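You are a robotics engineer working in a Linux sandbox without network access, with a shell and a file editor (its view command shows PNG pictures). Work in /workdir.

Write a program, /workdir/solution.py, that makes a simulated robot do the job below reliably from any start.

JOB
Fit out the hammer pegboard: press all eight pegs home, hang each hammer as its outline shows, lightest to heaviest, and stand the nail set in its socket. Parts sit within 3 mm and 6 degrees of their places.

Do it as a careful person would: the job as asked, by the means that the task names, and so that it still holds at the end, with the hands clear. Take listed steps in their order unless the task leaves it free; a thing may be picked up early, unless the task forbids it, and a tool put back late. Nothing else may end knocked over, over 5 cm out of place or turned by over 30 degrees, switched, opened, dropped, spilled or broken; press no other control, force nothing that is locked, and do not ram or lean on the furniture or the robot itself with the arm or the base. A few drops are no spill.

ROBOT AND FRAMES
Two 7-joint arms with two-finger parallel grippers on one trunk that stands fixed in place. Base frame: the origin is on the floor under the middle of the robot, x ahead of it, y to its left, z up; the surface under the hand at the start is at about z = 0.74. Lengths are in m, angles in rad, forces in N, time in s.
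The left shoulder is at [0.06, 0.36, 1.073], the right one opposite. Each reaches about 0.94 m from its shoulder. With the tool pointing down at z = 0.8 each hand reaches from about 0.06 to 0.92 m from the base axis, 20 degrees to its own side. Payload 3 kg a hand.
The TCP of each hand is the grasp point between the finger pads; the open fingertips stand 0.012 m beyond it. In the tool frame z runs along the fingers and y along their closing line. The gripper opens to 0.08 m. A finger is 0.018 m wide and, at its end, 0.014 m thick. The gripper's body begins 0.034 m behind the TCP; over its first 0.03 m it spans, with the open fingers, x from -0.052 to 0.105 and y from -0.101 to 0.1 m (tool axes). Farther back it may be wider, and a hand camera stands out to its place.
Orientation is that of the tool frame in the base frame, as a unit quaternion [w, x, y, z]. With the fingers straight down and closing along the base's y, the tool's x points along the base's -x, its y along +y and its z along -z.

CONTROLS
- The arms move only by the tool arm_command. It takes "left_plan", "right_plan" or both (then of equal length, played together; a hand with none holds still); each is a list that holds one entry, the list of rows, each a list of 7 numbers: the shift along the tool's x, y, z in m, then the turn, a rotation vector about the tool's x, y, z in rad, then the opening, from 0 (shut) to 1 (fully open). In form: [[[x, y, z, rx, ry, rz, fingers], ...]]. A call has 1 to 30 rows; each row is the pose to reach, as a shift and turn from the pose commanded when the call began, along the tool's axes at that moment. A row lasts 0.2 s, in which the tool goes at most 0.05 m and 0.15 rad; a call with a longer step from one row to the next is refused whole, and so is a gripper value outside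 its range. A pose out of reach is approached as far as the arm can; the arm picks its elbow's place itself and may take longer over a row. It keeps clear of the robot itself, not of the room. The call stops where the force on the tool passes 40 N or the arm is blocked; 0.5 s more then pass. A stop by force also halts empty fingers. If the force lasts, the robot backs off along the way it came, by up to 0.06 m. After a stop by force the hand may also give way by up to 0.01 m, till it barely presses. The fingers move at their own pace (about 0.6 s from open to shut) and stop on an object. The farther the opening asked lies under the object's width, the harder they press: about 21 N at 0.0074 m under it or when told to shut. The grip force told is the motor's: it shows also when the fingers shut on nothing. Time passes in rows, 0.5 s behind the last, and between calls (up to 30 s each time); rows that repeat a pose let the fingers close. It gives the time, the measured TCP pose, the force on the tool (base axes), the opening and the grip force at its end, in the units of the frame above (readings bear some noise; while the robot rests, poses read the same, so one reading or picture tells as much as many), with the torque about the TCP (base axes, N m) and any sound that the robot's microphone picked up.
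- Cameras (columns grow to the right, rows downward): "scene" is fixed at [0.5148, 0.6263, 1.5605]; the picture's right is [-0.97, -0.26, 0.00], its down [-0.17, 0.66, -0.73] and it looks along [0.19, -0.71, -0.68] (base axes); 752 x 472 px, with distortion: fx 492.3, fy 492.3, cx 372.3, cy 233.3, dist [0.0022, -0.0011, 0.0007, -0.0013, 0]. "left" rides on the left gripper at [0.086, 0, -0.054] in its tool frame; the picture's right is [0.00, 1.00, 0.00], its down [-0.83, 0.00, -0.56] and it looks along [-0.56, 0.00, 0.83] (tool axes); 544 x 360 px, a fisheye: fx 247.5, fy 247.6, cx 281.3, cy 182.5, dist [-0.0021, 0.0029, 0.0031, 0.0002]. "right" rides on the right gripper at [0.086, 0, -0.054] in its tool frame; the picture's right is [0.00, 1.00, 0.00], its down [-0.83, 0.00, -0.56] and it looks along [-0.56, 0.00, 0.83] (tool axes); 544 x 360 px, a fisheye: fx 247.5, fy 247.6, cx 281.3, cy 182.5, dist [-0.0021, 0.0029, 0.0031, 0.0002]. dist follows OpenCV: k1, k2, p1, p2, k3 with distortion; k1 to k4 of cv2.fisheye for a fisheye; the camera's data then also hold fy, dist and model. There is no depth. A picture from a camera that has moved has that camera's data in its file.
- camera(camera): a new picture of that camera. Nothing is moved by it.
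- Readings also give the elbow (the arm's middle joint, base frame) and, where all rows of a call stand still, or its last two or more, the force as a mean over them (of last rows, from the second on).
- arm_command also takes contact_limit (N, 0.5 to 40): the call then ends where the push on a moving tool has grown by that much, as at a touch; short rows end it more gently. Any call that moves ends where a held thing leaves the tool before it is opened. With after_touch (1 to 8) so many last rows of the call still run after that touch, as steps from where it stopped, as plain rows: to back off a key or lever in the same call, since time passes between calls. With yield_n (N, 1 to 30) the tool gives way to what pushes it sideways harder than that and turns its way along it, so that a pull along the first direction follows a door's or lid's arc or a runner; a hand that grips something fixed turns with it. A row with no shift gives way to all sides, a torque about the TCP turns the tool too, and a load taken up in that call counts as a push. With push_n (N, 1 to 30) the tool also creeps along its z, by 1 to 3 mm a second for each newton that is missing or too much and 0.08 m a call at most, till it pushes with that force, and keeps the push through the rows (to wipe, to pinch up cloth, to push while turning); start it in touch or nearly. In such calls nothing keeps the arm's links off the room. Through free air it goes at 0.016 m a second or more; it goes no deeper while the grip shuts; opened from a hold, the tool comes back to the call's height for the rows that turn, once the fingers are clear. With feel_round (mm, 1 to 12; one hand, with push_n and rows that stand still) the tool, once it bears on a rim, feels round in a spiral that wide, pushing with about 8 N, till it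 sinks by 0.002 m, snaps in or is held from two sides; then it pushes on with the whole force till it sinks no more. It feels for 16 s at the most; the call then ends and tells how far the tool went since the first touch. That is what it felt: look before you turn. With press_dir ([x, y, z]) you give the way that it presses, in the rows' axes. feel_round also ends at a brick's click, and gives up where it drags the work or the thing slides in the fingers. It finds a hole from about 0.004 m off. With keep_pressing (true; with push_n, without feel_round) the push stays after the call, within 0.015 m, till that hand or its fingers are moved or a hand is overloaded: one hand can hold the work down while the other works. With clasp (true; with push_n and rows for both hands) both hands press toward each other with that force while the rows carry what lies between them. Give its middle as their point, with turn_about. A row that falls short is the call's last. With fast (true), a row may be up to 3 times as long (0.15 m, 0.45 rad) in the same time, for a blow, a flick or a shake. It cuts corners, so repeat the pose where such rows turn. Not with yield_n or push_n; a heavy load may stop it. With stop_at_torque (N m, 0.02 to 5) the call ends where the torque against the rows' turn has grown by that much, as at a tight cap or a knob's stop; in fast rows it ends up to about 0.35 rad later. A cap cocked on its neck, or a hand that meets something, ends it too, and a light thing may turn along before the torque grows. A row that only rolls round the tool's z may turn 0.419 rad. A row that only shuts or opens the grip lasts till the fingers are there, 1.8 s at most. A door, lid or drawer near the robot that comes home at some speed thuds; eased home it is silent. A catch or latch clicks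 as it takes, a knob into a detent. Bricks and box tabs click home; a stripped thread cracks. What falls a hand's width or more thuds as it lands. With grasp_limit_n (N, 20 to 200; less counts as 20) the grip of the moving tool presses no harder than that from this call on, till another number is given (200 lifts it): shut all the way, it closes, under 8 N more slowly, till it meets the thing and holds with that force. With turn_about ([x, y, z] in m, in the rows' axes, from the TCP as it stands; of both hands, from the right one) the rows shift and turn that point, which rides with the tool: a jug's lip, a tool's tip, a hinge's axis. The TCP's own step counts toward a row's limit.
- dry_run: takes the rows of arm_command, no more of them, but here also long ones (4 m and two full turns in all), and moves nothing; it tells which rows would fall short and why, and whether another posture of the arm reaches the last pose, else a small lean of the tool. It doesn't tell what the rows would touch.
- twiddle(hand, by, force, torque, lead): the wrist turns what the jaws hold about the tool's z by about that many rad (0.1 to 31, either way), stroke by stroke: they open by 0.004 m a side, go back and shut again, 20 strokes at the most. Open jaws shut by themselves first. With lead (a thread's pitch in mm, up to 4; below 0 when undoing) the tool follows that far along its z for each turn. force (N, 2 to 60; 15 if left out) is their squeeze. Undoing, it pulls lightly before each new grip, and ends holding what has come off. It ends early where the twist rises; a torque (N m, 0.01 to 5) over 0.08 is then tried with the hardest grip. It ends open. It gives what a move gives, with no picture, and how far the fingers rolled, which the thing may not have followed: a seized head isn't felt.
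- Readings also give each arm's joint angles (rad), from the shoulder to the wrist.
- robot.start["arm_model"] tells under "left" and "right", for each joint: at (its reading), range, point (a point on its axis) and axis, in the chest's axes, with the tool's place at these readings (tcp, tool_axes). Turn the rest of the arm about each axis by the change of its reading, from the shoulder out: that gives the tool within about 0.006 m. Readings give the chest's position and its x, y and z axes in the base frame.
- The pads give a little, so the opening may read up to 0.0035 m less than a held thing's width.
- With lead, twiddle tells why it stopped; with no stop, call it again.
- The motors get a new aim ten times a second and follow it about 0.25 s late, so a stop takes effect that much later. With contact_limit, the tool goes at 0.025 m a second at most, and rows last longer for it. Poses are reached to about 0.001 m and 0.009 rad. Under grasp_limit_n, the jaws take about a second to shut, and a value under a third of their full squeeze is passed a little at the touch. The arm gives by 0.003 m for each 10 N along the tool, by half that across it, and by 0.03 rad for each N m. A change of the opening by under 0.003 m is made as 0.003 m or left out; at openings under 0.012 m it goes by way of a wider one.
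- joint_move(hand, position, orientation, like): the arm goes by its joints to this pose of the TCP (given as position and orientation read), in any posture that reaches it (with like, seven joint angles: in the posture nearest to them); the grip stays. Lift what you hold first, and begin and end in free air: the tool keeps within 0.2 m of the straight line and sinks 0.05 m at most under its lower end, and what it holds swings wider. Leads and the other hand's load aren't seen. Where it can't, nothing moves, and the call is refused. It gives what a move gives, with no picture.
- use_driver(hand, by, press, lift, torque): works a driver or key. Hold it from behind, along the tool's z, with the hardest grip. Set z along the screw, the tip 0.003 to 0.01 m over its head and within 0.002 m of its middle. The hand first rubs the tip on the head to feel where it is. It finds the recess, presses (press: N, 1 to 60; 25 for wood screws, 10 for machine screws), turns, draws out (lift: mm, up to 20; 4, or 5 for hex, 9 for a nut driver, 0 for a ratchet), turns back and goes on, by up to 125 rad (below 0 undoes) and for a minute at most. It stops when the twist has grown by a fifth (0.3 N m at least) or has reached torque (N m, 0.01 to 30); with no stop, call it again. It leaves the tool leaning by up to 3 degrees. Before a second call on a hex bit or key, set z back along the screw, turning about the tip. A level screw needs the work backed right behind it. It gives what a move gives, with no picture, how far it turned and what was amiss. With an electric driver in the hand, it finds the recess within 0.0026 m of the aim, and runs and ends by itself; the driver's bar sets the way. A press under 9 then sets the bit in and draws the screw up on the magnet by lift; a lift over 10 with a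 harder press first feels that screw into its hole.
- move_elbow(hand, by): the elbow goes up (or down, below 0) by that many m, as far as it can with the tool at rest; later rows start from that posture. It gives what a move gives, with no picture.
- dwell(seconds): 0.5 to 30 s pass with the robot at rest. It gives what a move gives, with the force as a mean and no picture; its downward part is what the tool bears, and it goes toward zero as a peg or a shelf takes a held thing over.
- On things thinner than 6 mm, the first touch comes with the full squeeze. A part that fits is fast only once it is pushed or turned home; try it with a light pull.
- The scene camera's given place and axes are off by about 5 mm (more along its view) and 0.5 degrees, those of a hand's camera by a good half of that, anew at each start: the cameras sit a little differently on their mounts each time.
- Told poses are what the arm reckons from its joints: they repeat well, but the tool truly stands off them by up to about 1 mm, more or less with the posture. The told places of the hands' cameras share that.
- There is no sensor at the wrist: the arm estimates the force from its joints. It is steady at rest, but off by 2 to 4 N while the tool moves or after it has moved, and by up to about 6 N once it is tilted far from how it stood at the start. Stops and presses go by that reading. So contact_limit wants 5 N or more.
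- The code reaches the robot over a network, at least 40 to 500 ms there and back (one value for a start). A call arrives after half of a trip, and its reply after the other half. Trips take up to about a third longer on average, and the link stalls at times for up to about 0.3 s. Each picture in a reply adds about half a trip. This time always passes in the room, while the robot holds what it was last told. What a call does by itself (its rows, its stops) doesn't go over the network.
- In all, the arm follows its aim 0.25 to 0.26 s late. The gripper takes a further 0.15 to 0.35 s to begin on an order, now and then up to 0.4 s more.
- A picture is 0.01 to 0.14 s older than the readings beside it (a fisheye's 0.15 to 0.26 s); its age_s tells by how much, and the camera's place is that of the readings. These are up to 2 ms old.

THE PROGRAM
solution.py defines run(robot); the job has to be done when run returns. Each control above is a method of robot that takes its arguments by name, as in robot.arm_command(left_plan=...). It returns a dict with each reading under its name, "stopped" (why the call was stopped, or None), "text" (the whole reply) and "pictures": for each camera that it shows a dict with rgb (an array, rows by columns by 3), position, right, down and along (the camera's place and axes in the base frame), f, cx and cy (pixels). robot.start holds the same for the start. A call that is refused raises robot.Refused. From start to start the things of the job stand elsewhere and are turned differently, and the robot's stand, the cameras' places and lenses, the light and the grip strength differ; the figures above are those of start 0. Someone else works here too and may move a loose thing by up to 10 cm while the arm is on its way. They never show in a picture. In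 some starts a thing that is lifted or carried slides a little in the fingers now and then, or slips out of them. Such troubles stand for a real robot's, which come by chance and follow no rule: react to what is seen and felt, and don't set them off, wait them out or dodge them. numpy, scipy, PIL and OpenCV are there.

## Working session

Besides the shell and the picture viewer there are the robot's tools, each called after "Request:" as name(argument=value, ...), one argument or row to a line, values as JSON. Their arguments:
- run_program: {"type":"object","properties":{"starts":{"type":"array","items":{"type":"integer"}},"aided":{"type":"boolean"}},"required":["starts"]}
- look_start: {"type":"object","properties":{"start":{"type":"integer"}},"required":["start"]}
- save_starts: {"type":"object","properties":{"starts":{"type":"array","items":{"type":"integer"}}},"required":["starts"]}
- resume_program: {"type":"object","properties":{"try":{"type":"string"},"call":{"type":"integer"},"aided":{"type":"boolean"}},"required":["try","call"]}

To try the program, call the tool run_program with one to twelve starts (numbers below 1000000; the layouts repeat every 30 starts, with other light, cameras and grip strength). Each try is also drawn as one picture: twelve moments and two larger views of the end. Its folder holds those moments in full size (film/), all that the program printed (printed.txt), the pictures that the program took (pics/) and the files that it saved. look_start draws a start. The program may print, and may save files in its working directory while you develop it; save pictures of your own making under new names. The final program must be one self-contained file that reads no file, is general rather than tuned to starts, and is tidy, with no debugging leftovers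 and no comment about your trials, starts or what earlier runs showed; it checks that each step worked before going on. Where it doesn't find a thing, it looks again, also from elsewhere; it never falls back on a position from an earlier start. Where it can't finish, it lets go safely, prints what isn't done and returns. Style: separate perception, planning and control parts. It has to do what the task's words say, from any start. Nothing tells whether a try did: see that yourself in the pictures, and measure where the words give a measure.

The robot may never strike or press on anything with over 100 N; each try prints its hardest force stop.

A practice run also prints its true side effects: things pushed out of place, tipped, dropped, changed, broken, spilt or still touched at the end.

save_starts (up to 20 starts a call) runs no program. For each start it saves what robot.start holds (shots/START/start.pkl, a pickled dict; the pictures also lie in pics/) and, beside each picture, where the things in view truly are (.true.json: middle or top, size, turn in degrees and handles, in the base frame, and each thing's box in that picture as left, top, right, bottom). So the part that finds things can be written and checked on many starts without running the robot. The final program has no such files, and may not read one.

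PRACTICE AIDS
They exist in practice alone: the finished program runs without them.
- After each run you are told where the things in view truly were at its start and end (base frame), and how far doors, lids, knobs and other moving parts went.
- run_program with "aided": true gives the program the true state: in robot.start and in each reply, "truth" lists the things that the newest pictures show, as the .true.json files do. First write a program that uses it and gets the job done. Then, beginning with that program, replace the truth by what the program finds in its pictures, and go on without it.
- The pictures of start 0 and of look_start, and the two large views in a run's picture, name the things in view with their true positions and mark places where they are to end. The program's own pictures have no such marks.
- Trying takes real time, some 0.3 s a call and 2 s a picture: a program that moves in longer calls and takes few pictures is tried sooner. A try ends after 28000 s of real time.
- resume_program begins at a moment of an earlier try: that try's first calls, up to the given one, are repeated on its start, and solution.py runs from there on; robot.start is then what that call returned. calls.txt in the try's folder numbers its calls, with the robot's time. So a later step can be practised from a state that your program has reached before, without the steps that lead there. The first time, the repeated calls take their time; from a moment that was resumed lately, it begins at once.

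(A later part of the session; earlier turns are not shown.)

```bash
cd /workdir && cat src/c_perception.py
```

```text
# ======================================================================================
# Perception
# ======================================================================================

# From red, green and blue to brightness, red against green, and yellow against blue.
OPPONENT = np.array([[1 / 3, 1 / 3, 1 / 3], [1.5, -1.5, 0], [0.6, 0.6, -1.2]], np.float32)


def told_camera_pose(picture):
    pose = shift(*picture["position"])
    axes = np.array([picture["right"], picture["down"], picture["along"]]).T
    pose[:3, :3] = Rotation.from_matrix(axes).as_matrix()
    return pose


def sample(image, pixels):
    grid = np.asarray(pixels, np.float32).reshape(-1, pixels.shape[-2], 2)
    values = cv2.remap(image, grid, None, cv2.INTER_LINEAR)
    return values.reshape(pixels.shape[:-1] + image.shape[2:])


class View:
    """A picture with its lens, its pose, and a mask of where nothing known is in the way."""

    def __init__(self, picture, pose):
        self.pose = pose
        self.rgb = np.asarray(picture["rgb"], np.float32)
        self.colour = cv2.GaussianBlur(self.rgb, (0, 0), 0.6) @ OPPONENT.T
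        self.focus = np.array([picture["f"], picture.get("fy", picture["f"])])
        self.centre = np.array([picture["cx"], picture["cy"]])
        self.dist = np.r_[picture.get("dist", []), np.zeros(5)]
        self.fisheye = picture.get("model") == "fisheye"
        rows, columns = np.indices(self.rgb.shape[:2])
        self.free = np.zeros(rows.shape, np.uint8)
        self.fingers = self.free.copy()
        self.free[2:-2, 2:-2] = 1
        if self.fisheye:
            self.free[np.hypot(columns - self.centre[0], rows - self.centre[1]) > 1.06 * self.focus[0]] = 0

    def lens(self, points):
        """Pixels of points given in the camera's axes."""
        flat, depth, k = points[..., :2], points[..., 2:], self.dist
        if self.fisheye:
            radius = norm(flat)[..., None] + 1e-12
            angle = np.minimum(np.arctan2(radius, depth), 1.6)
            a2 = angle ** 2
            bent = flat / radius * angle * (1 + a2 * (k[0] + a2 * (k[1] + a2 * (k[2] + a2 * k[3]))))
        else:
            flat = np.clip(flat / np.maximum(depth, 1e-6), -2, 2)
            r2 = (flat ** 2).sum(-1, keepdims=True)
            skew = np.array([k[3], k[2]])
            bent = flat * (1 + r2 * (k[0] + r2 * (k[1] + r2 * k[4])) + 2 * (flat @ skew)[..., None]) + r2 * skew
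        return bent * self.focus + self.centre

    def pixels(self, points):
        return self.lens(placed(inv(self.pose), points))

    def cover(self, shape, pose, margin=0):
        """A mask of the pixels that a shape covers."""
        mask = np.zeros_like(self.free)
        for piece in shape.pieces:
            hull = cv2.convexHull(np.int32(self.pixels(placed(pose, piece)) * 16))
            cv2.fillConvexPoly(mask, hull, 1, shift=4)
        return cv2.dilate(mask, np.ones((2 * margin + 1,) * 2, np.uint8))

    def screened(self, parts):
        """A mask of what the hand, the thing in it and these parts hide."""
        mask = self.fingers.copy()
        for part in parts:
            mask |= self.cover(part.shape, part.pose, 3)
        return mask

    def range_to(self, shape, pose):
        return norm(placed(pose, shape.points.mean(0)) - self.pose[:3, 3])


def silhouette(view, shape, pose):
    """Points along a shape's outline in a view: in its own frame, as pixels, their outward normals, their paints."""
    to_camera = inv(view.pose) @ pose
    fine = np.zeros(np.multiply(view.free.shape, 2), np.uint8)
    starts, ends, paints = [], [], []
    for piece, paint in zip(shape.pieces, shape.paints):
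        pixels = view.lens(placed(to_camera, piece))
        hull = cv2.convexHull(np.float32(pixels), returnPoints=False)[:, 0]
        cv2.fillConvexPoly(fine, np.int32(pixels[hull] * 32), 1, shift=4)
        starts.append(piece[hull])
        ends.append(piece[np.roll(hull, -1)])
        paints += [paint] * len(hull)
    starts, ends = np.vstack(starts), np.vstack(ends)
    spans = view.lens(placed(to_camera, ends)) - view.lens(placed(to_camera, starts))
    lengths = norm(spans) + 1e-9
    total = np.cumsum(lengths)
    marks = np.arange(1e-3, total[-1], max(2.0, total[-1] / 4000))
    edge = np.searchsorted(total, marks)
    points = ends[edge] + (starts - ends)[edge] * ((total[edge] - marks) / lengths[edge])[:, None]
    pixels = view.lens(placed(to_camera, points))
    normals = spans[edge][:, ::-1] * [1, -1] / lengths[edge, None]
    keep = sample(fine, 2 * (pixels + 1.2 * normals)) == 0
    return points[keep], pixels[keep], normals[keep], np.array(paints)[edge[keep]]


class Trace:
    """The edges that a view shows near the outline of a shape."""

    def __init__(self, view, shape, covered, pose, reach):
        self.view = view
        points, pixels, normals, paints = silhouette(view, shape, pose)
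        free = np.uint8(view.free > covered)
        self.outline_size = len(points)
        self.points, self.normals, self.paints = points[:0], normals[:0], paints[:0]
        self.found, self.strength = pixels[:0], np.zeros(0)
        seen = (sample(free, pixels + 2 * normals) & sample(free, pixels - 2 * normals)) > 0
        if seen.any():
            self.points, self.normals, self.paints = points[seen], normals[seen], paints[seen]
            self._seek(pixels[seen], reach, free)

    def _seek(self, pixels, reach, free):
        """Along each normal, takes the sharp change of colour that has the shape's own paint on its inner side."""
        offsets = np.arange(-reach - 2.5, reach + 2.51, 0.5)
        probes = pixels[:, None] + offsets[:, None] * self.normals[:, None]
        aside = (self.normals[:, ::-1] * [1, -1])[:, None]
        profile = np.mean([sample(self.view.colour, probes + k * aside) for k in (-1, 0, 1)], axis=0)
        level = profile[..., 0].mean(1)[:, None] + 15
        change = norm(profile[:, 4:] - profile[:, :-4]) / level
        own = sample(self.view.colour, pixels - 2.5 * self.normals)
        for paint in set(self.paints):
            own[self.paints == paint] = np.median(own[self.paints == paint], axis=0)
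        unlike = norm((profile - own[:, None]) * [0.5, 1, 1]) / level
        inner, outer = unlike[:, :-10], unlike[:, 10:]
        before, middle, after = change[:, 2:-4], change[:, 3:-3], change[:, 4:-2]
        offsets = offsets[5:-5]
        merit = (np.sqrt(middle) * (middle >= before) * (middle >= after) * sample(free, probes[:, 5:-5])
                 * (outer + 0.05) / (outer + inner + 0.1) * np.exp(-(offsets / reach) ** 2))
        at = np.arange(len(pixels)), merit.argmax(1)
        between = 0.25 * (after - before)[at] / np.maximum((2 * middle - before - after)[at], 1e-6)
        self.found = pixels + (offsets[at[1]] + np.clip(between, -0.25, 0.25))[:, None] * self.normals
        self.strength = np.clip(middle[at] / 0.12, 0, 1) ** 2 * (merit[at] > 0)

    def misfit(self, pose):
        return ((self.view.pixels(placed(pose, self.points)) - self.found) * self.normals).sum(1)


SEEN, SURE = 0.5, 0.72    # the support with which a fit is believed, and with which no better one is sought


@dataclass
class Fit:
    pose: np.ndarray
    support: float    # share of the visible outline that lies on an edge
    visible: float    # share of the outline that could be seen
    weakest: float = 0.0    # the support of the edges that face the way with the least of it


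UNSEEN = Fit(None, 0.0, 0.0)


def fit_shape(sights, guess, slack, reach, pivot=np.eye(4)):
    """Moves a rigid thing onto its edges; a sight is a view, a shape of the thing, and a mask of what hides that.

    slack tells how far the guess may be off, as a shift and turn in the frame pivot (given in the thing's own).
    """
    slack = np.array(slack, float)
    loose = np.flatnonzero(slack)
    amounts = np.zeros(len(loose))

    def pose_at(values):
        six = np.zeros(6)
        six[loose] = values * slack[loose]
        return guess @ pivot @ step(six) @ inv(pivot)

    def misfits(values):
        return np.concatenate([trace.misfit(pose_at(values)) for trace in traces])

    for span in np.round(np.r_[np.geomspace(reach, 2.5, 2 + int(reach) // 3), 2.5] * 2) / 2:
        traces = [Trace(*sight, pose_at(amounts), span) for sight in sights]
        if sum(len(trace.points) for trace in traces) < 12:
            return Fit(guess, 0.0, 0.0)
        strength = np.concatenate([trace.strength for trace in traces])
        errors = misfits(amounts)
        slopes = np.array([misfits(amounts + 0.01 * unit) - errors for unit in np.eye(len(loose))]).T / 0.01
        change = np.zeros(len(loose))
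        for tolerance in np.geomspace(span, 0.28 * span, 6):
            weights = strength / (1 + ((errors + slopes @ change) / tolerance) ** 2) ** 2 / tolerance ** 2
            weighted = slopes.T * weights
            change = -np.linalg.solve(weighted @ slopes + np.eye(len(loose)), weighted @ errors + amounts)
        amounts += change
    on_edge, ways = strength * (np.abs(misfits(amounts)) < 1.2), np.linspace(0, np.pi, 12, endpoint=False)
    facing = np.abs(np.vstack([trace.normals for trace in traces]) @ [np.cos(ways), np.sin(ways)]) + 1e-9
    return Fit(pose_at(amounts), on_edge.mean(), len(strength) / sum(trace.outline_size for trace in traces),
               (on_edge @ facing / facing.sum(0)).min())


def hand_view(picture, tool, mount, opening):
    """A hand camera's view; its mask leaves out the palm, and its fingers are noted apart."""
    view = View(picture, tool @ mount)
    view.free &= 1 - view.cover(PALM_EDGE, tool, 3)
    view.fingers = view.cover(Shape(*[("hand", rings) for rings in fingers(FINGER, opening)]), tool, 2)
    return view


def calibrate_mount(picture, told_mount):
    """Where a hand's camera sits on its tool, from the pads of the open hand if they show."""
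    fit = fit_shape([(View(picture, np.eye(4)), PADS, 0)], inv(told_mount), [3 * MM] * 3 + [0.004] * 3, 20, told_mount)
    return inv(fit.pose) if fit.support > 0.6 else told_mount


def search_board(views):
    """A rough pose of the board: where the red of the pictures best fills its painted handles."""
    on = np.array([placed(kind.home, (0, 0, -depth)) * [0, 1, 1] for kind in HAMMERS
                   for depth in np.linspace(0.01, kind.length - 0.01, 7)])
    heads, handles = on[::7], np.delete(on, np.s_[::7], axis=0)
    points = np.vstack([on, handles + [0, 0.03, 0], handles - [0, 0.03, 0], heads + [0, 0, 0.025]])
    weights = np.where(np.arange(len(points)) < len(on), 1.0, -len(on) / (len(points) - len(on)))
    reds = [cv2.GaussianBlur(np.clip(2.5 * np.log((view.rgb[..., 0] + 5) / (view.rgb[..., 1] + 5)) - 0.8, 0, 1)
                             * (view.free > view.fingers), (0, 0), 1.5) for view in views]

    def best(xs, ys, yaws):
        poses = np.array([shift(x, y, TABLE_HEIGHT) @ turn(z=yaw) for x in xs for y in ys for yaw in yaws])
        spots = placed(poses, points)
        return poses[np.argmax(sum(sample(red, view.pixels(spots)) @ weights for view, red in zip(views, reds)))]

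    rough = best(np.arange(0.7, 1.1, 0.012), np.arange(-0.4, 0.4, 0.01), [-0.15, 0, 0.15])
    near = np.linspace(-0.02, 0.02, 9)
    return best(rough[0, 3] + near, rough[1, 3] + near, np.linspace(-0.2, 0.2, 11))


def fit_board(views, scene, slack, reach):
    """Fits the board's face together with the pegs that are seated in it."""
    pegs = [part for part in scene.standing() if part.kind is PEG and part.done]
    others = scene.standing(pegs)
    sights = [(view, BOARD, view.screened(pegs + others)) for view in views]
    if pegs:
        row = Shape(*[(paint, placed(peg.home, rings)) for peg in pegs for paint, rings in SEATED_PEG.sections])
        sights += [(view, row, view.screened(others)) for view in views]
    return fit_shape(sights, scene.board, [slack] * 3 + [0.004, 0.004, slack * 2], reach, shift(*OUTLINES_MIDDLE))


TINT_AXES = np.array([[1 / 3, 1 / 3, 1 / 3], [1, -1, 0], [0.5, 0.5, -1]], np.float32)
TINT_SCALE = np.array([0.35, 0.08, 0.15], np.float32)


def tints(view, board):
    """The view's colours measured against the table's own, or None if it shows too little of the table."""
    logs = np.log(cv2.GaussianBlur(view.rgb, (0, 0), 0.8) + 5) @ TINT_AXES.T
    pixels = view.pixels(placed(board, np.mgrid[-0.34:-0.02:0.01, -0.45:0.38:0.01, 0:1].reshape(3, -1).T))[None]
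    seen = sample(np.uint8(view.free > view.fingers), pixels)[0] > 0
    return logs - np.median(sample(logs, pixels)[0][seen], axis=0) if seen.sum() > 200 else None


def likeness(tint, paint):
    wanted = np.float32(TINTS[paint]) / TINT_SCALE
    return np.clip(1.15 - 1.3 * norm(tint / TINT_SCALE - wanted) / norm(wanted), 0, 1).astype(np.float32)


def search_lying(view, board, kind, top, covered):
    """Rough poses of a part that lies on this top: where its paints show and their surround doesn't."""
    tint, height = tints(view, board), TOPS[top]
    if tint is None:
        return []
    cell, corner = 3 * MM, np.array([-0.42, -0.64])
    grid = np.mgrid[0:148, 0:350].transpose(1, 2, 0) * cell + corner
    pixels = view.pixels(placed(board, np.dstack([grid, np.full(grid.shape[:2], height + kind.rest_height)])))
    free = sample(np.uint8(view.free > covered), pixels)
    maps = {paint: sample(likeness(tint, paint), pixels) * free for paint in set(kind.shape.paints)}

    probes = []
    for paint, rings in kind.shape.sections:
        middles = np.vstack([np.linspace(a, b, 1 + int(norm(b - a) / 0.012), endpoint=False)
                             for a, b in zip(rings.mean(1), rings.mean(1)[1:])])
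        if abs(middles[:, 1]).max() > 0.01:
            middles = middles[abs(middles[:, 1]) < 0.03]
        probes.append((paint, middles, 1.0 if paint == kind.badge else 0.4))
    badge = np.vstack([middles for paint, middles, _ in probes if paint == kind.badge])
    anchor = badge.mean(0)
    ends = np.array([badge[0] + [0, 0, 0.01], badge[-1] - [0, 0, 0.02]]).repeat(len(badge) // 3 + 1, axis=0)
    aside = [0, kind.width / 2 + 0.011, 0]
    probes = [probe for probe in probes if probe[0] != kind.badge] + [
        (kind.badge, badge, 1.0), (kind.badge, np.vstack([badge + aside, badge - aside, ends]), -1.0)]

    edges = FURNITURE[top][0, :, :2]
    over = ((grid > edges.min(0) - kind.length / 3) & (grid < edges.max(0) + kind.length / 3)).all(2)
    cells = np.argwhere((maps[kind.badge] > 0.35) & over)
    cells = cells[np.argsort(-maps[kind.badge][tuple(cells.T)])][::1 + len(cells) // 700]
    if not len(cells):
        return []
    headings = np.array([turn(z=angle) @ LYING @ shift(*-anchor) for angle in np.radians(np.arange(0, 360, 3))])
    scores = sum(weight * sample(maps[paint], (cells[:, None, None] + placed(headings, points)[..., :2] / cell)
                                 .reshape(len(cells), -1, 2)[..., ::-1]).reshape(len(cells), len(headings), -1).mean(2)
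                 for paint, points, weight in probes)
    poses = []
    while len(poses) < 3 and scores.max() > 0.3:
        at, heading = np.unravel_index(scores.argmax(), scores.shape)
        poses.append(board @ shift(*(cells[at] * cell + corner), height + kind.rest_height) @ headings[heading])
        scores[np.ix_(norm(cells - cells[at]) * cell < kind.length / 3,
                      headings[:, :3, 2] @ headings[heading, :3, 2] > 0)] = 0
    return poses


def best_fit(sights, guesses, slack, reach, pivot=np.eye(4)):
    """The fit from the first guess that leaves no doubt, else the best; a later guess has to do clearly better."""
    best = Fit(guesses[0], 0.0, 0.0)
    for guess in guesses:
        fit = fit_shape(sights, guess, slack, reach, pivot)
        if fit.visible > 0.15 and fit.support > best.support + 0.04:
            best = fit
        if best.support > SURE:
            break
    return best


def sights_of(views, scene, part, pose):
    """A part in the views, hidden by the hand and by the parts that are nearer."""
    return [(view, part.shape, view.screened([
        other for other in scene.standing([part])
        if view.range_to(other.shape, other.pose) < view.range_to(part.shape, pose)])) for view in views]


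NUDGES = np.array([shift(0, across * MM, along * MM) @ turn(x=angle) for along in range(-36, 37, 3)
                   for across in range(-16, 17, 2) for angle in np.radians(np.arange(-9, 9.1, 1.5))])


def nudged(view, shape, covered, rough):
    """The pose near a rough one of a lying part at which the most of its outline runs along edges."""
    points, _, normals, _ = silhouette(view, shape, rough)
    every = slice(None, None, 1 + len(points) // 70)
    middle = shift(z=shape.points[:, 2].min() / 2)
    poses = rough @ middle @ NUDGES @ inv(middle)
    pixels, width = view.pixels(placed(poses, points[every])), max(1.5, 0.5 / view.range_to(shape, rough))
    blurred, free = cv2.GaussianBlur(view.colour, (0, 0), width / 2), np.uint8(view.free > covered)
    inner, outer = (sample(blurred, pixels + side * width * normals[every]) for side in (-1, 1))
    change = norm(outer - inner) / ((outer + inner)[..., 0] / 2 + 15)
    return poses[np.argmax(((np.sqrt(np.minimum(change, 0.5)) - 0.3) * sample(free, pixels)).sum(1))]


NEAR = 0.3    # the range within which a view tells how a part lies


def fit_resting(views, scene, part, guess, may_be_propped=True):
    """Fits a part that stands or lies on a top: flat on it if that will do, else propped up in any way.

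    Any roll about its long axis is left out of the pose, since the hand takes it level.
    """
    sights, middle = sights_of(views, scene, part, guess), shift(z=-part.kind.length / 2)
    span = min(view.range_to(part.shape, guess) for view in views)
    reach = np.clip(2.2 / span, 4, 12)
    if is_upright(guess):
        leaning = guess[2, 2] < 0.998
        return fit_shape(sights, guess, np.r_[0.005, 0.005, leaning * np.array([0.004, 0.1, 0.1, 0])], reach, middle)
    flat = fit_shape(sights, laid_down(scene.board, part.kind, guess), [0, 0.01, 0.01, 0.06, 0, 0], reach, middle)
    if flat.support > 0.9 or flat.visible < 0.5 or span > NEAR or not may_be_propped:
        return flat
    propped = best_fit(sights, [guess, flat.pose], [0.015, 0.01, 0.01, 0.06, 0.25, 0.3], reach, middle)
    pose, lowest = propped.pose, placed(inv(scene.board) @ propped.pose, part.kind.skin)[:, 2].min()
    if lowest < -8 * MM or propped.support < max(flat.support + 0.1, SURE):
        return flat
    if lowest < 6 * MM:    # one end is on the table, which tells its distance better than a view does
        ray = (pose @ middle - views[0].pose)[:3, 3]
        pose = shift(*-lowest * ray / ray[2]) @ pose
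    return replace(propped, pose=pose @ turn(z=np.arctan(pose[2, 1] / pose[2, 0])))


def search_resting(views, scene, part):
    """The best fit of a part that may be anywhere on the bench."""
    others, guesses = scene.standing([part]), []
    for view, top in product(views, ["table", "rack", "cradle" if part.kind is NAIL_SET else "rack's tie"]):
        covered = view.screened(other for other in others if other.kind is part.kind or other.home is not None)
        for rough in search_lying(view, scene.board, part.kind, top, covered):
            guesses += [rough, nudged(*sights_of([view], scene, part, rough)[0], rough)]
    if part.kind is PEG:    # it looks much the same from either end, and it may have dropped back into the rack
        guesses += [guess @ shift(z=-PEG.length) @ turn(x=np.pi) for guess in guesses]
        guesses += [place @ lean for place in scene.free_rack_places() for lean in LEANS_IN_RACK]
    fits = [fit_resting(views, scene, part, guess, may_be_propped=False) for guess in guesses]
    best = max([fit for fit in fits if fit.visible > 0.4], key=lambda fit: fit.support + fit.weakest, default=UNSEEN)
    if best.support:
        best = fit_resting(views, scene, part, best.pose)
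    if part.kind is PEG and not (best.weakest > 0.68 and views[0].range_to(PEG.shape, best.pose) < 0.42):
        return UNSEEN    # shadows and rails have the long edges of a peg, but not its ends
    return best


def fit_held(view, tool, kind, grasp):
    """Fits a part between the pads, where it can have slid and pivoted."""
    slips = sorted(product((0, 5, -5, 10, -10, 17, -17, 25, -25), (0, 0.12, -0.12, 0.3, -0.3, 0.5, -0.5)),
                   key=lambda slip: abs(slip[0]) + 40 * abs(slip[1]))
    guesses = [tool @ turn(y=pivot) @ inv(grasp) @ shift(z=slide * MM) for slide, pivot in slips]
    covered = 0 if abs(grasp[2, 2]) > 0.9 else view.fingers
    slack = [0.0015 if kind is PEG else 0.004, 0.0005, 0.004, 0.012, 0.12, 0.15 * (kind in HAMMERS)]
    return best_fit([(view, kind.shape, covered)], guesses, slack, 10, shift(*grasp[:3, 3]))


def fit_placed(view, scene, part, pose):
    """Fits a part that should be at home with this pose; a hammer may turn out to hang back to front."""
    if part.kind is PEG:
        guesses = [pose @ shift(z=out * MM) for out in (0, 4, 8)] + list(pose @ LEANS_IN_HOLE)
        slack = [0.0005, 0.0005, 0.004, 0.01, 0.01, 0]
    elif part.kind is NAIL_SET:
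        guesses, slack = [pose @ shift(z=out * MM) for out in (0, 6)], [0.001, 0.001, 0.004, 0.02, 0.02, 0.05]
    else:
        guesses, slack = [pose @ shift(x=-out * MM) for out in (0, 8, 18)], [0.004, 0.004, 0.004, 0.05, 0.02, 0.2]
    sights = sights_of([view], scene, part, pose)
    fit = best_fit(sights, guesses, slack, 8)
    turned = best_fit(sights, guesses @ turn(z=np.pi), slack, 8) if part.kind in HAMMERS else UNSEEN
    return turned if turned.support > max(fit.support + 0.07, SURE) else fit


def misplacement(kind, home, pose):
    """How far a part is off its home, where 1 is what the job allows. A hammer has some play along its pegs."""
    spots = np.outer([0, -kind.length / 2], [0, 0, 1])
    shifts = (placed(inv(home) @ pose, spots) - spots) * [0.4 if kind in HAMMERS else 1, 1, 1]
    turns = step_between(home, pose)[3:] * [1, 1, 0.7 * (kind in HAMMERS)]
    return max(norm(shifts).max() / (3 * MM), norm(turns) / np.radians(6))
```

```bash
cd /workdir && cat src/d_planning.py
```

```text
# ======================================================================================
# Planning
# ======================================================================================

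class Kinematics:
    """An arm's geometry. Its methods work on many postures at once."""

    NEARLY_STRAIGHT = 0.55
    JOINT_GIVE = 3.4e-4    # rad for each N m
    BALL_RADII = np.array([75, 75, 80, 80, 80, 75, 60, 55, 55, 60, 58, 52, 52, 52, 52]) * MM

    def __init__(self, model, chest):
        self.zero = np.array(model["at"])
        self.low, self.high = np.array(model["range"]).T
        self.low[3] = self.NEARLY_STRAIGHT
        self.points = np.add(model["point"], chest)
        self.axes = model["axis"] / norm(model["axis"])[:, None]
        self.tool = shift(*np.add(model["tcp"], chest))
        self.tool[:3, :3] = Rotation.from_matrix(np.transpose(model["tool_axes"])).as_matrix()
        self.seeds = np.random.default_rng(0).uniform([-0.6, -0.3, -1, 1, -2.6, 0, -3.3],
                                                      [1.4, 1.2, 1, 2.4, 2.6, 1.4, 1.8], (36, 7))

    def forward(self, postures):
        """The tool's poses, and a point and the direction of each joint's axis."""
        link = np.tile(np.eye(4), (len(postures), 1, 1))
        points, axes = [], []
        for point, axis, angles in zip(self.points, self.axes, (postures - self.zero).T[..., None, None]):
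            points.append(link[:, :3] @ np.r_[point, 1])
            axes.append(link[:, :3, :3] @ axis)
            twist = np.zeros((4, 4))
            twist[:3, :3] = np.cross(np.eye(3), axis)
            twist[:3, 3] = np.cross(point, axis)
            link = link @ (np.eye(4) + np.sin(angles) * twist + (1 - np.cos(angles)) * (twist @ twist))
        return link @ self.tool, np.stack(points, 1), np.stack(axes, 1)

    def pose(self, posture):
        return self.forward(posture[None])[0][0]

    def balls(self, postures):
        """The middles of the balls that enclose the arm's links."""
        tools, points, axes = self.forward(postures)
        shoulder, elbow, wrist = points[:, 1], points[:, 3], points[:, 4]
        forearm, across = wrist - elbow, axes[:, 5]
        middles = [shoulder + share * (points[:, 2] - shoulder) for share in (0.4, 0.8)]
        middles += [elbow + side * axes[:, 3] for side in (-0.045, 0.045)]
        middles += [elbow + share * forearm + aside * across
                    for share, aside in ((0.25, 0), (0.45, 0.01), (0.62, 0.045), (0.8, 0.07), (1, 0.075), (1, 0))]
        middles += [(wrist + placed(tools, [(0, 0, -0.207)])[:, 0]) / 2]
        behind_hand = placed(tools, np.outer([-0.12, -0.16, -0.2, -0.245], [0, 0, 1]))
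        return np.concatenate([np.stack(middles, 1), behind_hand], 1)

    def give(self, posture, force):
        """How far the tool is moved by a force on it."""
        tools, points, axes = self.forward(posture[None])
        effect = np.cross(axes[0], tools[0, :3, 3] - points[0])
        return self.JOINT_GIVE * effect.T @ (effect @ force)

    def margin(self, postures):
        return np.minimum(postures - self.low, self.high - postures)

    def solve(self, goals, postures, steps, ease=0.0, turn_weight=0.3):
        """Postures near the given ones that put the tool at the goals, and which of them do.

        ease draws the joints away from their limits on the way.
        """
        for count in range(steps, -1, -1):
            tools, points, axes = self.forward(postures)
            spin = np.cross(tools[:, :3, :3], goals[:, :3, :3], axis=1).sum(2) / 2
            angle = np.arctan2(norm(spin), ((tools[:, :3, :3] * goals[:, :3, :3]).sum((1, 2)) - 1) / 2)
            error = np.c_[(goals - tools)[:, :3, 3], spin * (turn_weight * angle / (norm(spin) + 1e-12))[:, None]]
            if count == 0:
                return postures, norm(error) < MM
            effect = np.concatenate([np.cross(axes, tools[:, None, :3, 3] - points), turn_weight * axes], 2)
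            jacobian = effect.transpose(0, 2, 1)
            drift = ease * (count > 5) * (np.exp(4 * (self.low - postures)) - np.exp(4 * (postures - self.high)))
            missing = error[..., None] - jacobian @ drift[..., None]
            change = drift + (effect @ np.linalg.solve(jacobian @ effect + 1e-5 * np.eye(6), missing))[..., 0]
            change *= np.minimum(1, 0.4 / (np.abs(change).max(1, keepdims=True) + 1e-9))
            postures = np.clip(postures + change, self.low, self.high)


class Room:
    """What a moving arm has to keep clear of, as blocks whose edges along z may be rounded."""

    HORIZON = 0.04
    GIVE_OF_TOPS = 3 * MM    # fingertips and parts come close to the table and the rack on purpose

    def __init__(self, scene):
        self.blocks = []
        for name, rings in FURNITURE.items():
            self.add(scene.board @ shift(z=-self.GIVE_OF_TOPS * (name in TOPS)), rings)
        self.add(np.eye(4), ROBOT_STAND)
        for part in scene.standing():
            for paint, rings in part.shape.sections:
                self.add(part.pose, rings, paint != "steel", part)

    def add(self, pose, rings, rounded=False, owner=None):
        low, high = rings.min((0, 1)), rings.max((0, 1))
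        half, frame = (high - low) / 2, pose @ shift(*(low + high) / 2)
        extent = np.abs(frame[:3, :3]) @ half
        corner = rounded * half[:2].min()
        self.blocks.append((inv(frame), half, corner, frame[:3, 3] - extent, frame[:3, 3] + extent, owner))

    def add_arm(self, kinematics, posture):
        for middle, radius in zip(kinematics.balls(posture[None])[0], kinematics.BALL_RADII):
            self.add(shift(*middle), np.array([[[-radius] * 3, [radius] * 3]]), rounded=True)
        self.add(kinematics.pose(posture), hand_points(FULL_OPENING)[None])
        self.add(shift(*kinematics.points[0]), ARM_BASE, rounded=True)

    def gaps(self, points, radii=0.0, without=None):
        """The least gap of each row of points or balls, up to the horizon."""
        def outside(excess):
            return norm(np.maximum(excess, 0)) + np.minimum(excess.max(1), 0)

        flat = points.reshape(-1, 3)
        columns, reach = flat.T.copy(), self.HORIZON + np.max(radii)
        least, most = columns.min(1) - reach, columns.max(1) + reach
        gaps = np.full(len(flat), reach)
        for to_block, half, corner, low, high, owner in self.blocks:
            if (low < most).all() and (high > least).all() and not (owner and owner is without):
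                near = np.flatnonzero(((columns > low[:, None] - reach) & (columns < high[:, None] + reach)).all(0))
                excess = np.abs(placed(to_block, flat[near])) - half
                sideways = outside(excess[:, :2] + corner) - corner
                gaps[near] = np.minimum(gaps[near], outside(np.c_[sideways, excess[:, 2]]))
        return np.minimum((gaps.reshape(points.shape[:-1]) - radii).min(-1), self.HORIZON)

    def gap_along(self, poses, points, without=None):
        dense = poses[:1] + [pose for start, end in zip(poses, poses[1:])
                             for pose in line(start, end, 1 + int(distance(start, end) / 0.007))]
        return self.gaps(placed(np.array(dense), points), without=without).min()


@dataclass
class Passage:
    """Poses that the tool goes through in straight lines."""
    poses: list
    opening: float
    part: Part = None
    grasp: np.ndarray = None    # the tool in the part's frame
    carried: slice = None       # the poses between which the part has to stay clear as well
    cost: float = 0.0
    goal: np.ndarray = None     # where it leaves the part, in the board's frame
    posture: np.ndarray = None  # to begin in
    grips: bool = True          # else the fingers stay as they are and push the part

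    def sweeps(self):
        """Stretches of the way, each with the points of the tool's frame that have to stay clear along it."""
        if self.grasp is None:
            return [(self.poses, hand_points(self.opening))]
        empty, holding = (slice(2), slice(1, None)) if self.goal is None else (slice(-2, None), slice(-1))
        span = self.part.kind.span(self.grasp) if self.grips else self.opening
        sweeps = [(self.poses[empty], hand_points(self.opening)), (self.poses[holding], hand_points(span))]
        if self.carried:
            sweeps.append((self.poses[self.carried], placed(inv(self.grasp), self.part.kind.skin)))
        return sweeps


class Planner:
    """Chooses passages and routes for one arm in the room as it stands."""

    LEAST_MARGIN = 0.06
    LEAST_GAP = 1.5 * MM
    TRAVEL_GAP = 0.025
    STRIDE = 0.7
    DETOURS = [(0, 0, 0), (-0.04, 0, 0.04), (-0.1, 0, 0.06), (0, 0, 0.15), (-0.15, 0, 0.15), (-0.2, 0, 0.03),
               (-0.15, 0, 0.3), (-0.28, 0, 0.2)]

    def __init__(self, kinematics, posture, room, whim=0.0):
        """whim is the most that chance adds to a cost, so that a retry may go about it another way."""
        self.kinematics, self.posture, self.room, self.whim = kinematics, posture, room, whim

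    def ranked(self, passages, onward=None):
        """Yields the passages that the arm can take, the best first; onward is the posture that it needs next."""
        waiting = sorted(self._with_postures(passages, onward), key=lambda passage: passage.cost)
        checked = []
        while waiting or checked:
            if checked and (not waiting or checked[0].cost <= waiting[0].cost):
                yield checked.pop(0)
                continue
            passage = waiting.pop(0)
            gap = self.gap(passage)
            if gap > self.LEAST_GAP:
                passage.cost += 3 * np.exp(-gap / (2 * MM))
                checked = sorted(checked + [passage], key=lambda passage: passage.cost)

    def best(self, passages, onward=None):
        return next(self.ranked(passages, onward), None)

    def gap(self, passage):
        """The least gap that the hand and its load leave along a passage."""
        gap = np.inf
        for poses, points in passage.sweeps():
            if gap > 0:
                gap = min(gap, self.room.gap_along(poses, points, passage.part))
        return gap

    def _with_postures(self, passages, onward):
        """Copies of the passages that are in reach, each with its best posture and the cost of that."""
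        if not passages:
            return []
        arm = self.kinematics
        seeds = np.vstack([self.posture, self.posture if onward is None else onward, arm.seeds])
        goals = np.array([passage.poses for passage in passages])
        owner = np.arange(len(passages)).repeat(len(seeds))
        first, reached = arm.solve(goals[owner, 0], np.tile(seeds, (len(passages), 1)), 24, ease=0.6)
        last, cost = first, np.zeros(len(first))
        for index in range(goals.shape[1]):
            owner, first, last, cost = owner[reached], first[reached], last[reached], cost[reached]
            if not len(owner):
                return []
            before, (last, reached) = last, arm.solve(goals[owner, index], last, 5)
            margin, gap = arm.margin(last).min(1), self.room.gaps(arm.balls(last), arm.BALL_RADII)
            reached &= (margin > self.LEAST_MARGIN) & (gap > 0.01) & (np.abs(last - before).max(1) < 0.7)
            cost = np.maximum(cost, 2 * np.exp(-margin / 0.15) + 2 * np.exp(-gap / 0.012))
        cost += 0.08 * norm(first - self.posture) + (0 if onward is None else 0.08 * norm(last - onward))
        cost += 2 * np.maximum(0, arm.points[1, 2] + 0.1 - arm.forward(first)[1][:, 3, 2])
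        cost += self.whim * np.random.random(len(passages))[owner]
        best = {owner[k]: k for k in np.argsort(-cost) if reached[k]}
        return [replace(passages[index], posture=first[k], cost=passages[index].cost + cost[k])
                for index, k in best.items()]

    def route(self, goal, points):
        """Postures that lead to a goal posture with these points of the tool's frame kept clear, or None.

        The first of them is reached by a straight line, and so is the goal from the last.
        """
        start, end = self.roomy(self.posture, points), self.roomy(goal, points)
        stops = self._between(start, end, points)
        if stops is None:
            out = self._between(start, self.kinematics.zero, points)
            back = self._between(self.kinematics.zero, end, points)
            if out is not None and back is not None:
                stops = np.vstack([out, back[1:]])
        return stops

    def roomy(self, posture, points):
        """A posture at the end of a short straight way that leaves the travel gap, or as much of it as can be had."""
        arm = self.kinematics
        tool = arm.pose(posture)
        ways = [(0, 0, 0)] + [length * np.array(way) for length in (0.025, 0.05, 0.08)
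                              for way in ((-1, 0, 0), (0, 0, 1), (-0.7, 0, 0.7), -tool[:3, 2])]
        goals = np.array([shift(*way) @ tool for way in ways])
        postures, reached = arm.solve(goals, np.tile(posture, (len(ways), 1)), 6)
        reached &= self.room.gaps(arm.balls(postures), arm.BALL_RADII) > 0.01
        gaps = self.room.gaps(placed(goals, points))
        for index in np.argsort(0.03 * norm(ways) - np.minimum(gaps, self.TRAVEL_GAP)):
            if index == 0:
                return posture
            if reached[index] and self.room.gap_along([tool, goals[index]], points) > min(gaps[0], 0.005) - MM:
                return postures[index]

    def _between(self, start, end, points):
        """Stops on a blend of two postures that is bent to take the tool along a line or an arc."""
        arm = self.kinematics
        shares = np.linspace(0, 1, 25)[:, None]
        blend = start + shares * (end - start)
        ends = arm.forward(blend[[0, -1]])[0][:, :3, 3]
        best, best_slack = None, -0.4 * self.TRAVEL_GAP
        for detour in self.DETOURS:
            aims = np.tile(np.eye(4), (len(shares), 1, 1))
            aims[:, :3, 3] = ends[0] + shares * (ends[1] - ends[0]) + np.sin(np.pi * shares) * detour
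            curve = np.clip(arm.solve(aims, blend, 10, turn_weight=0)[0], arm.low + 0.05, arm.high - 0.05)
            gone = np.r_[0, np.cumsum(np.abs(np.diff(curve, axis=0)).max(1))]
            legs = max(int(gone[-1] / self.STRIDE) + 1, 3 if any(detour) else 1)
            stops = np.vstack([start, curve[np.searchsorted(gone, np.linspace(0, gone[-1], legs + 1)[1:-1])], end])
            slack = self._slack(stops, points)
            if slack > best_slack:
                best, best_slack = stops, slack
            if slack > -MM:
                break
        return best

    def _slack(self, stops, points):
        """By how much the way through these postures keeps the travel gap, which narrows toward tight ends."""
        arm = self.kinematics
        dense = np.vstack([np.linspace(a, b, 3 + int(np.abs(b - a).max() / 0.04)) for a, b in zip(stops, stops[1:])])
        spots = placed(arm.forward(dense)[0], points)
        gaps = np.minimum(self.room.gaps(spots), self.room.gaps(arm.balls(dense), arm.BALL_RADII))
        wanted = [gaps[end] + 0.15 * norm(spots - spots[end]).max(1) for end in (0, -1)]
        wanted = np.minimum(np.minimum(*wanted), self.TRAVEL_GAP)
        return (gaps - wanted).min() if gaps.min() > min(gaps[0], gaps[-1], 0.01) - 2 * MM else -np.inf
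```

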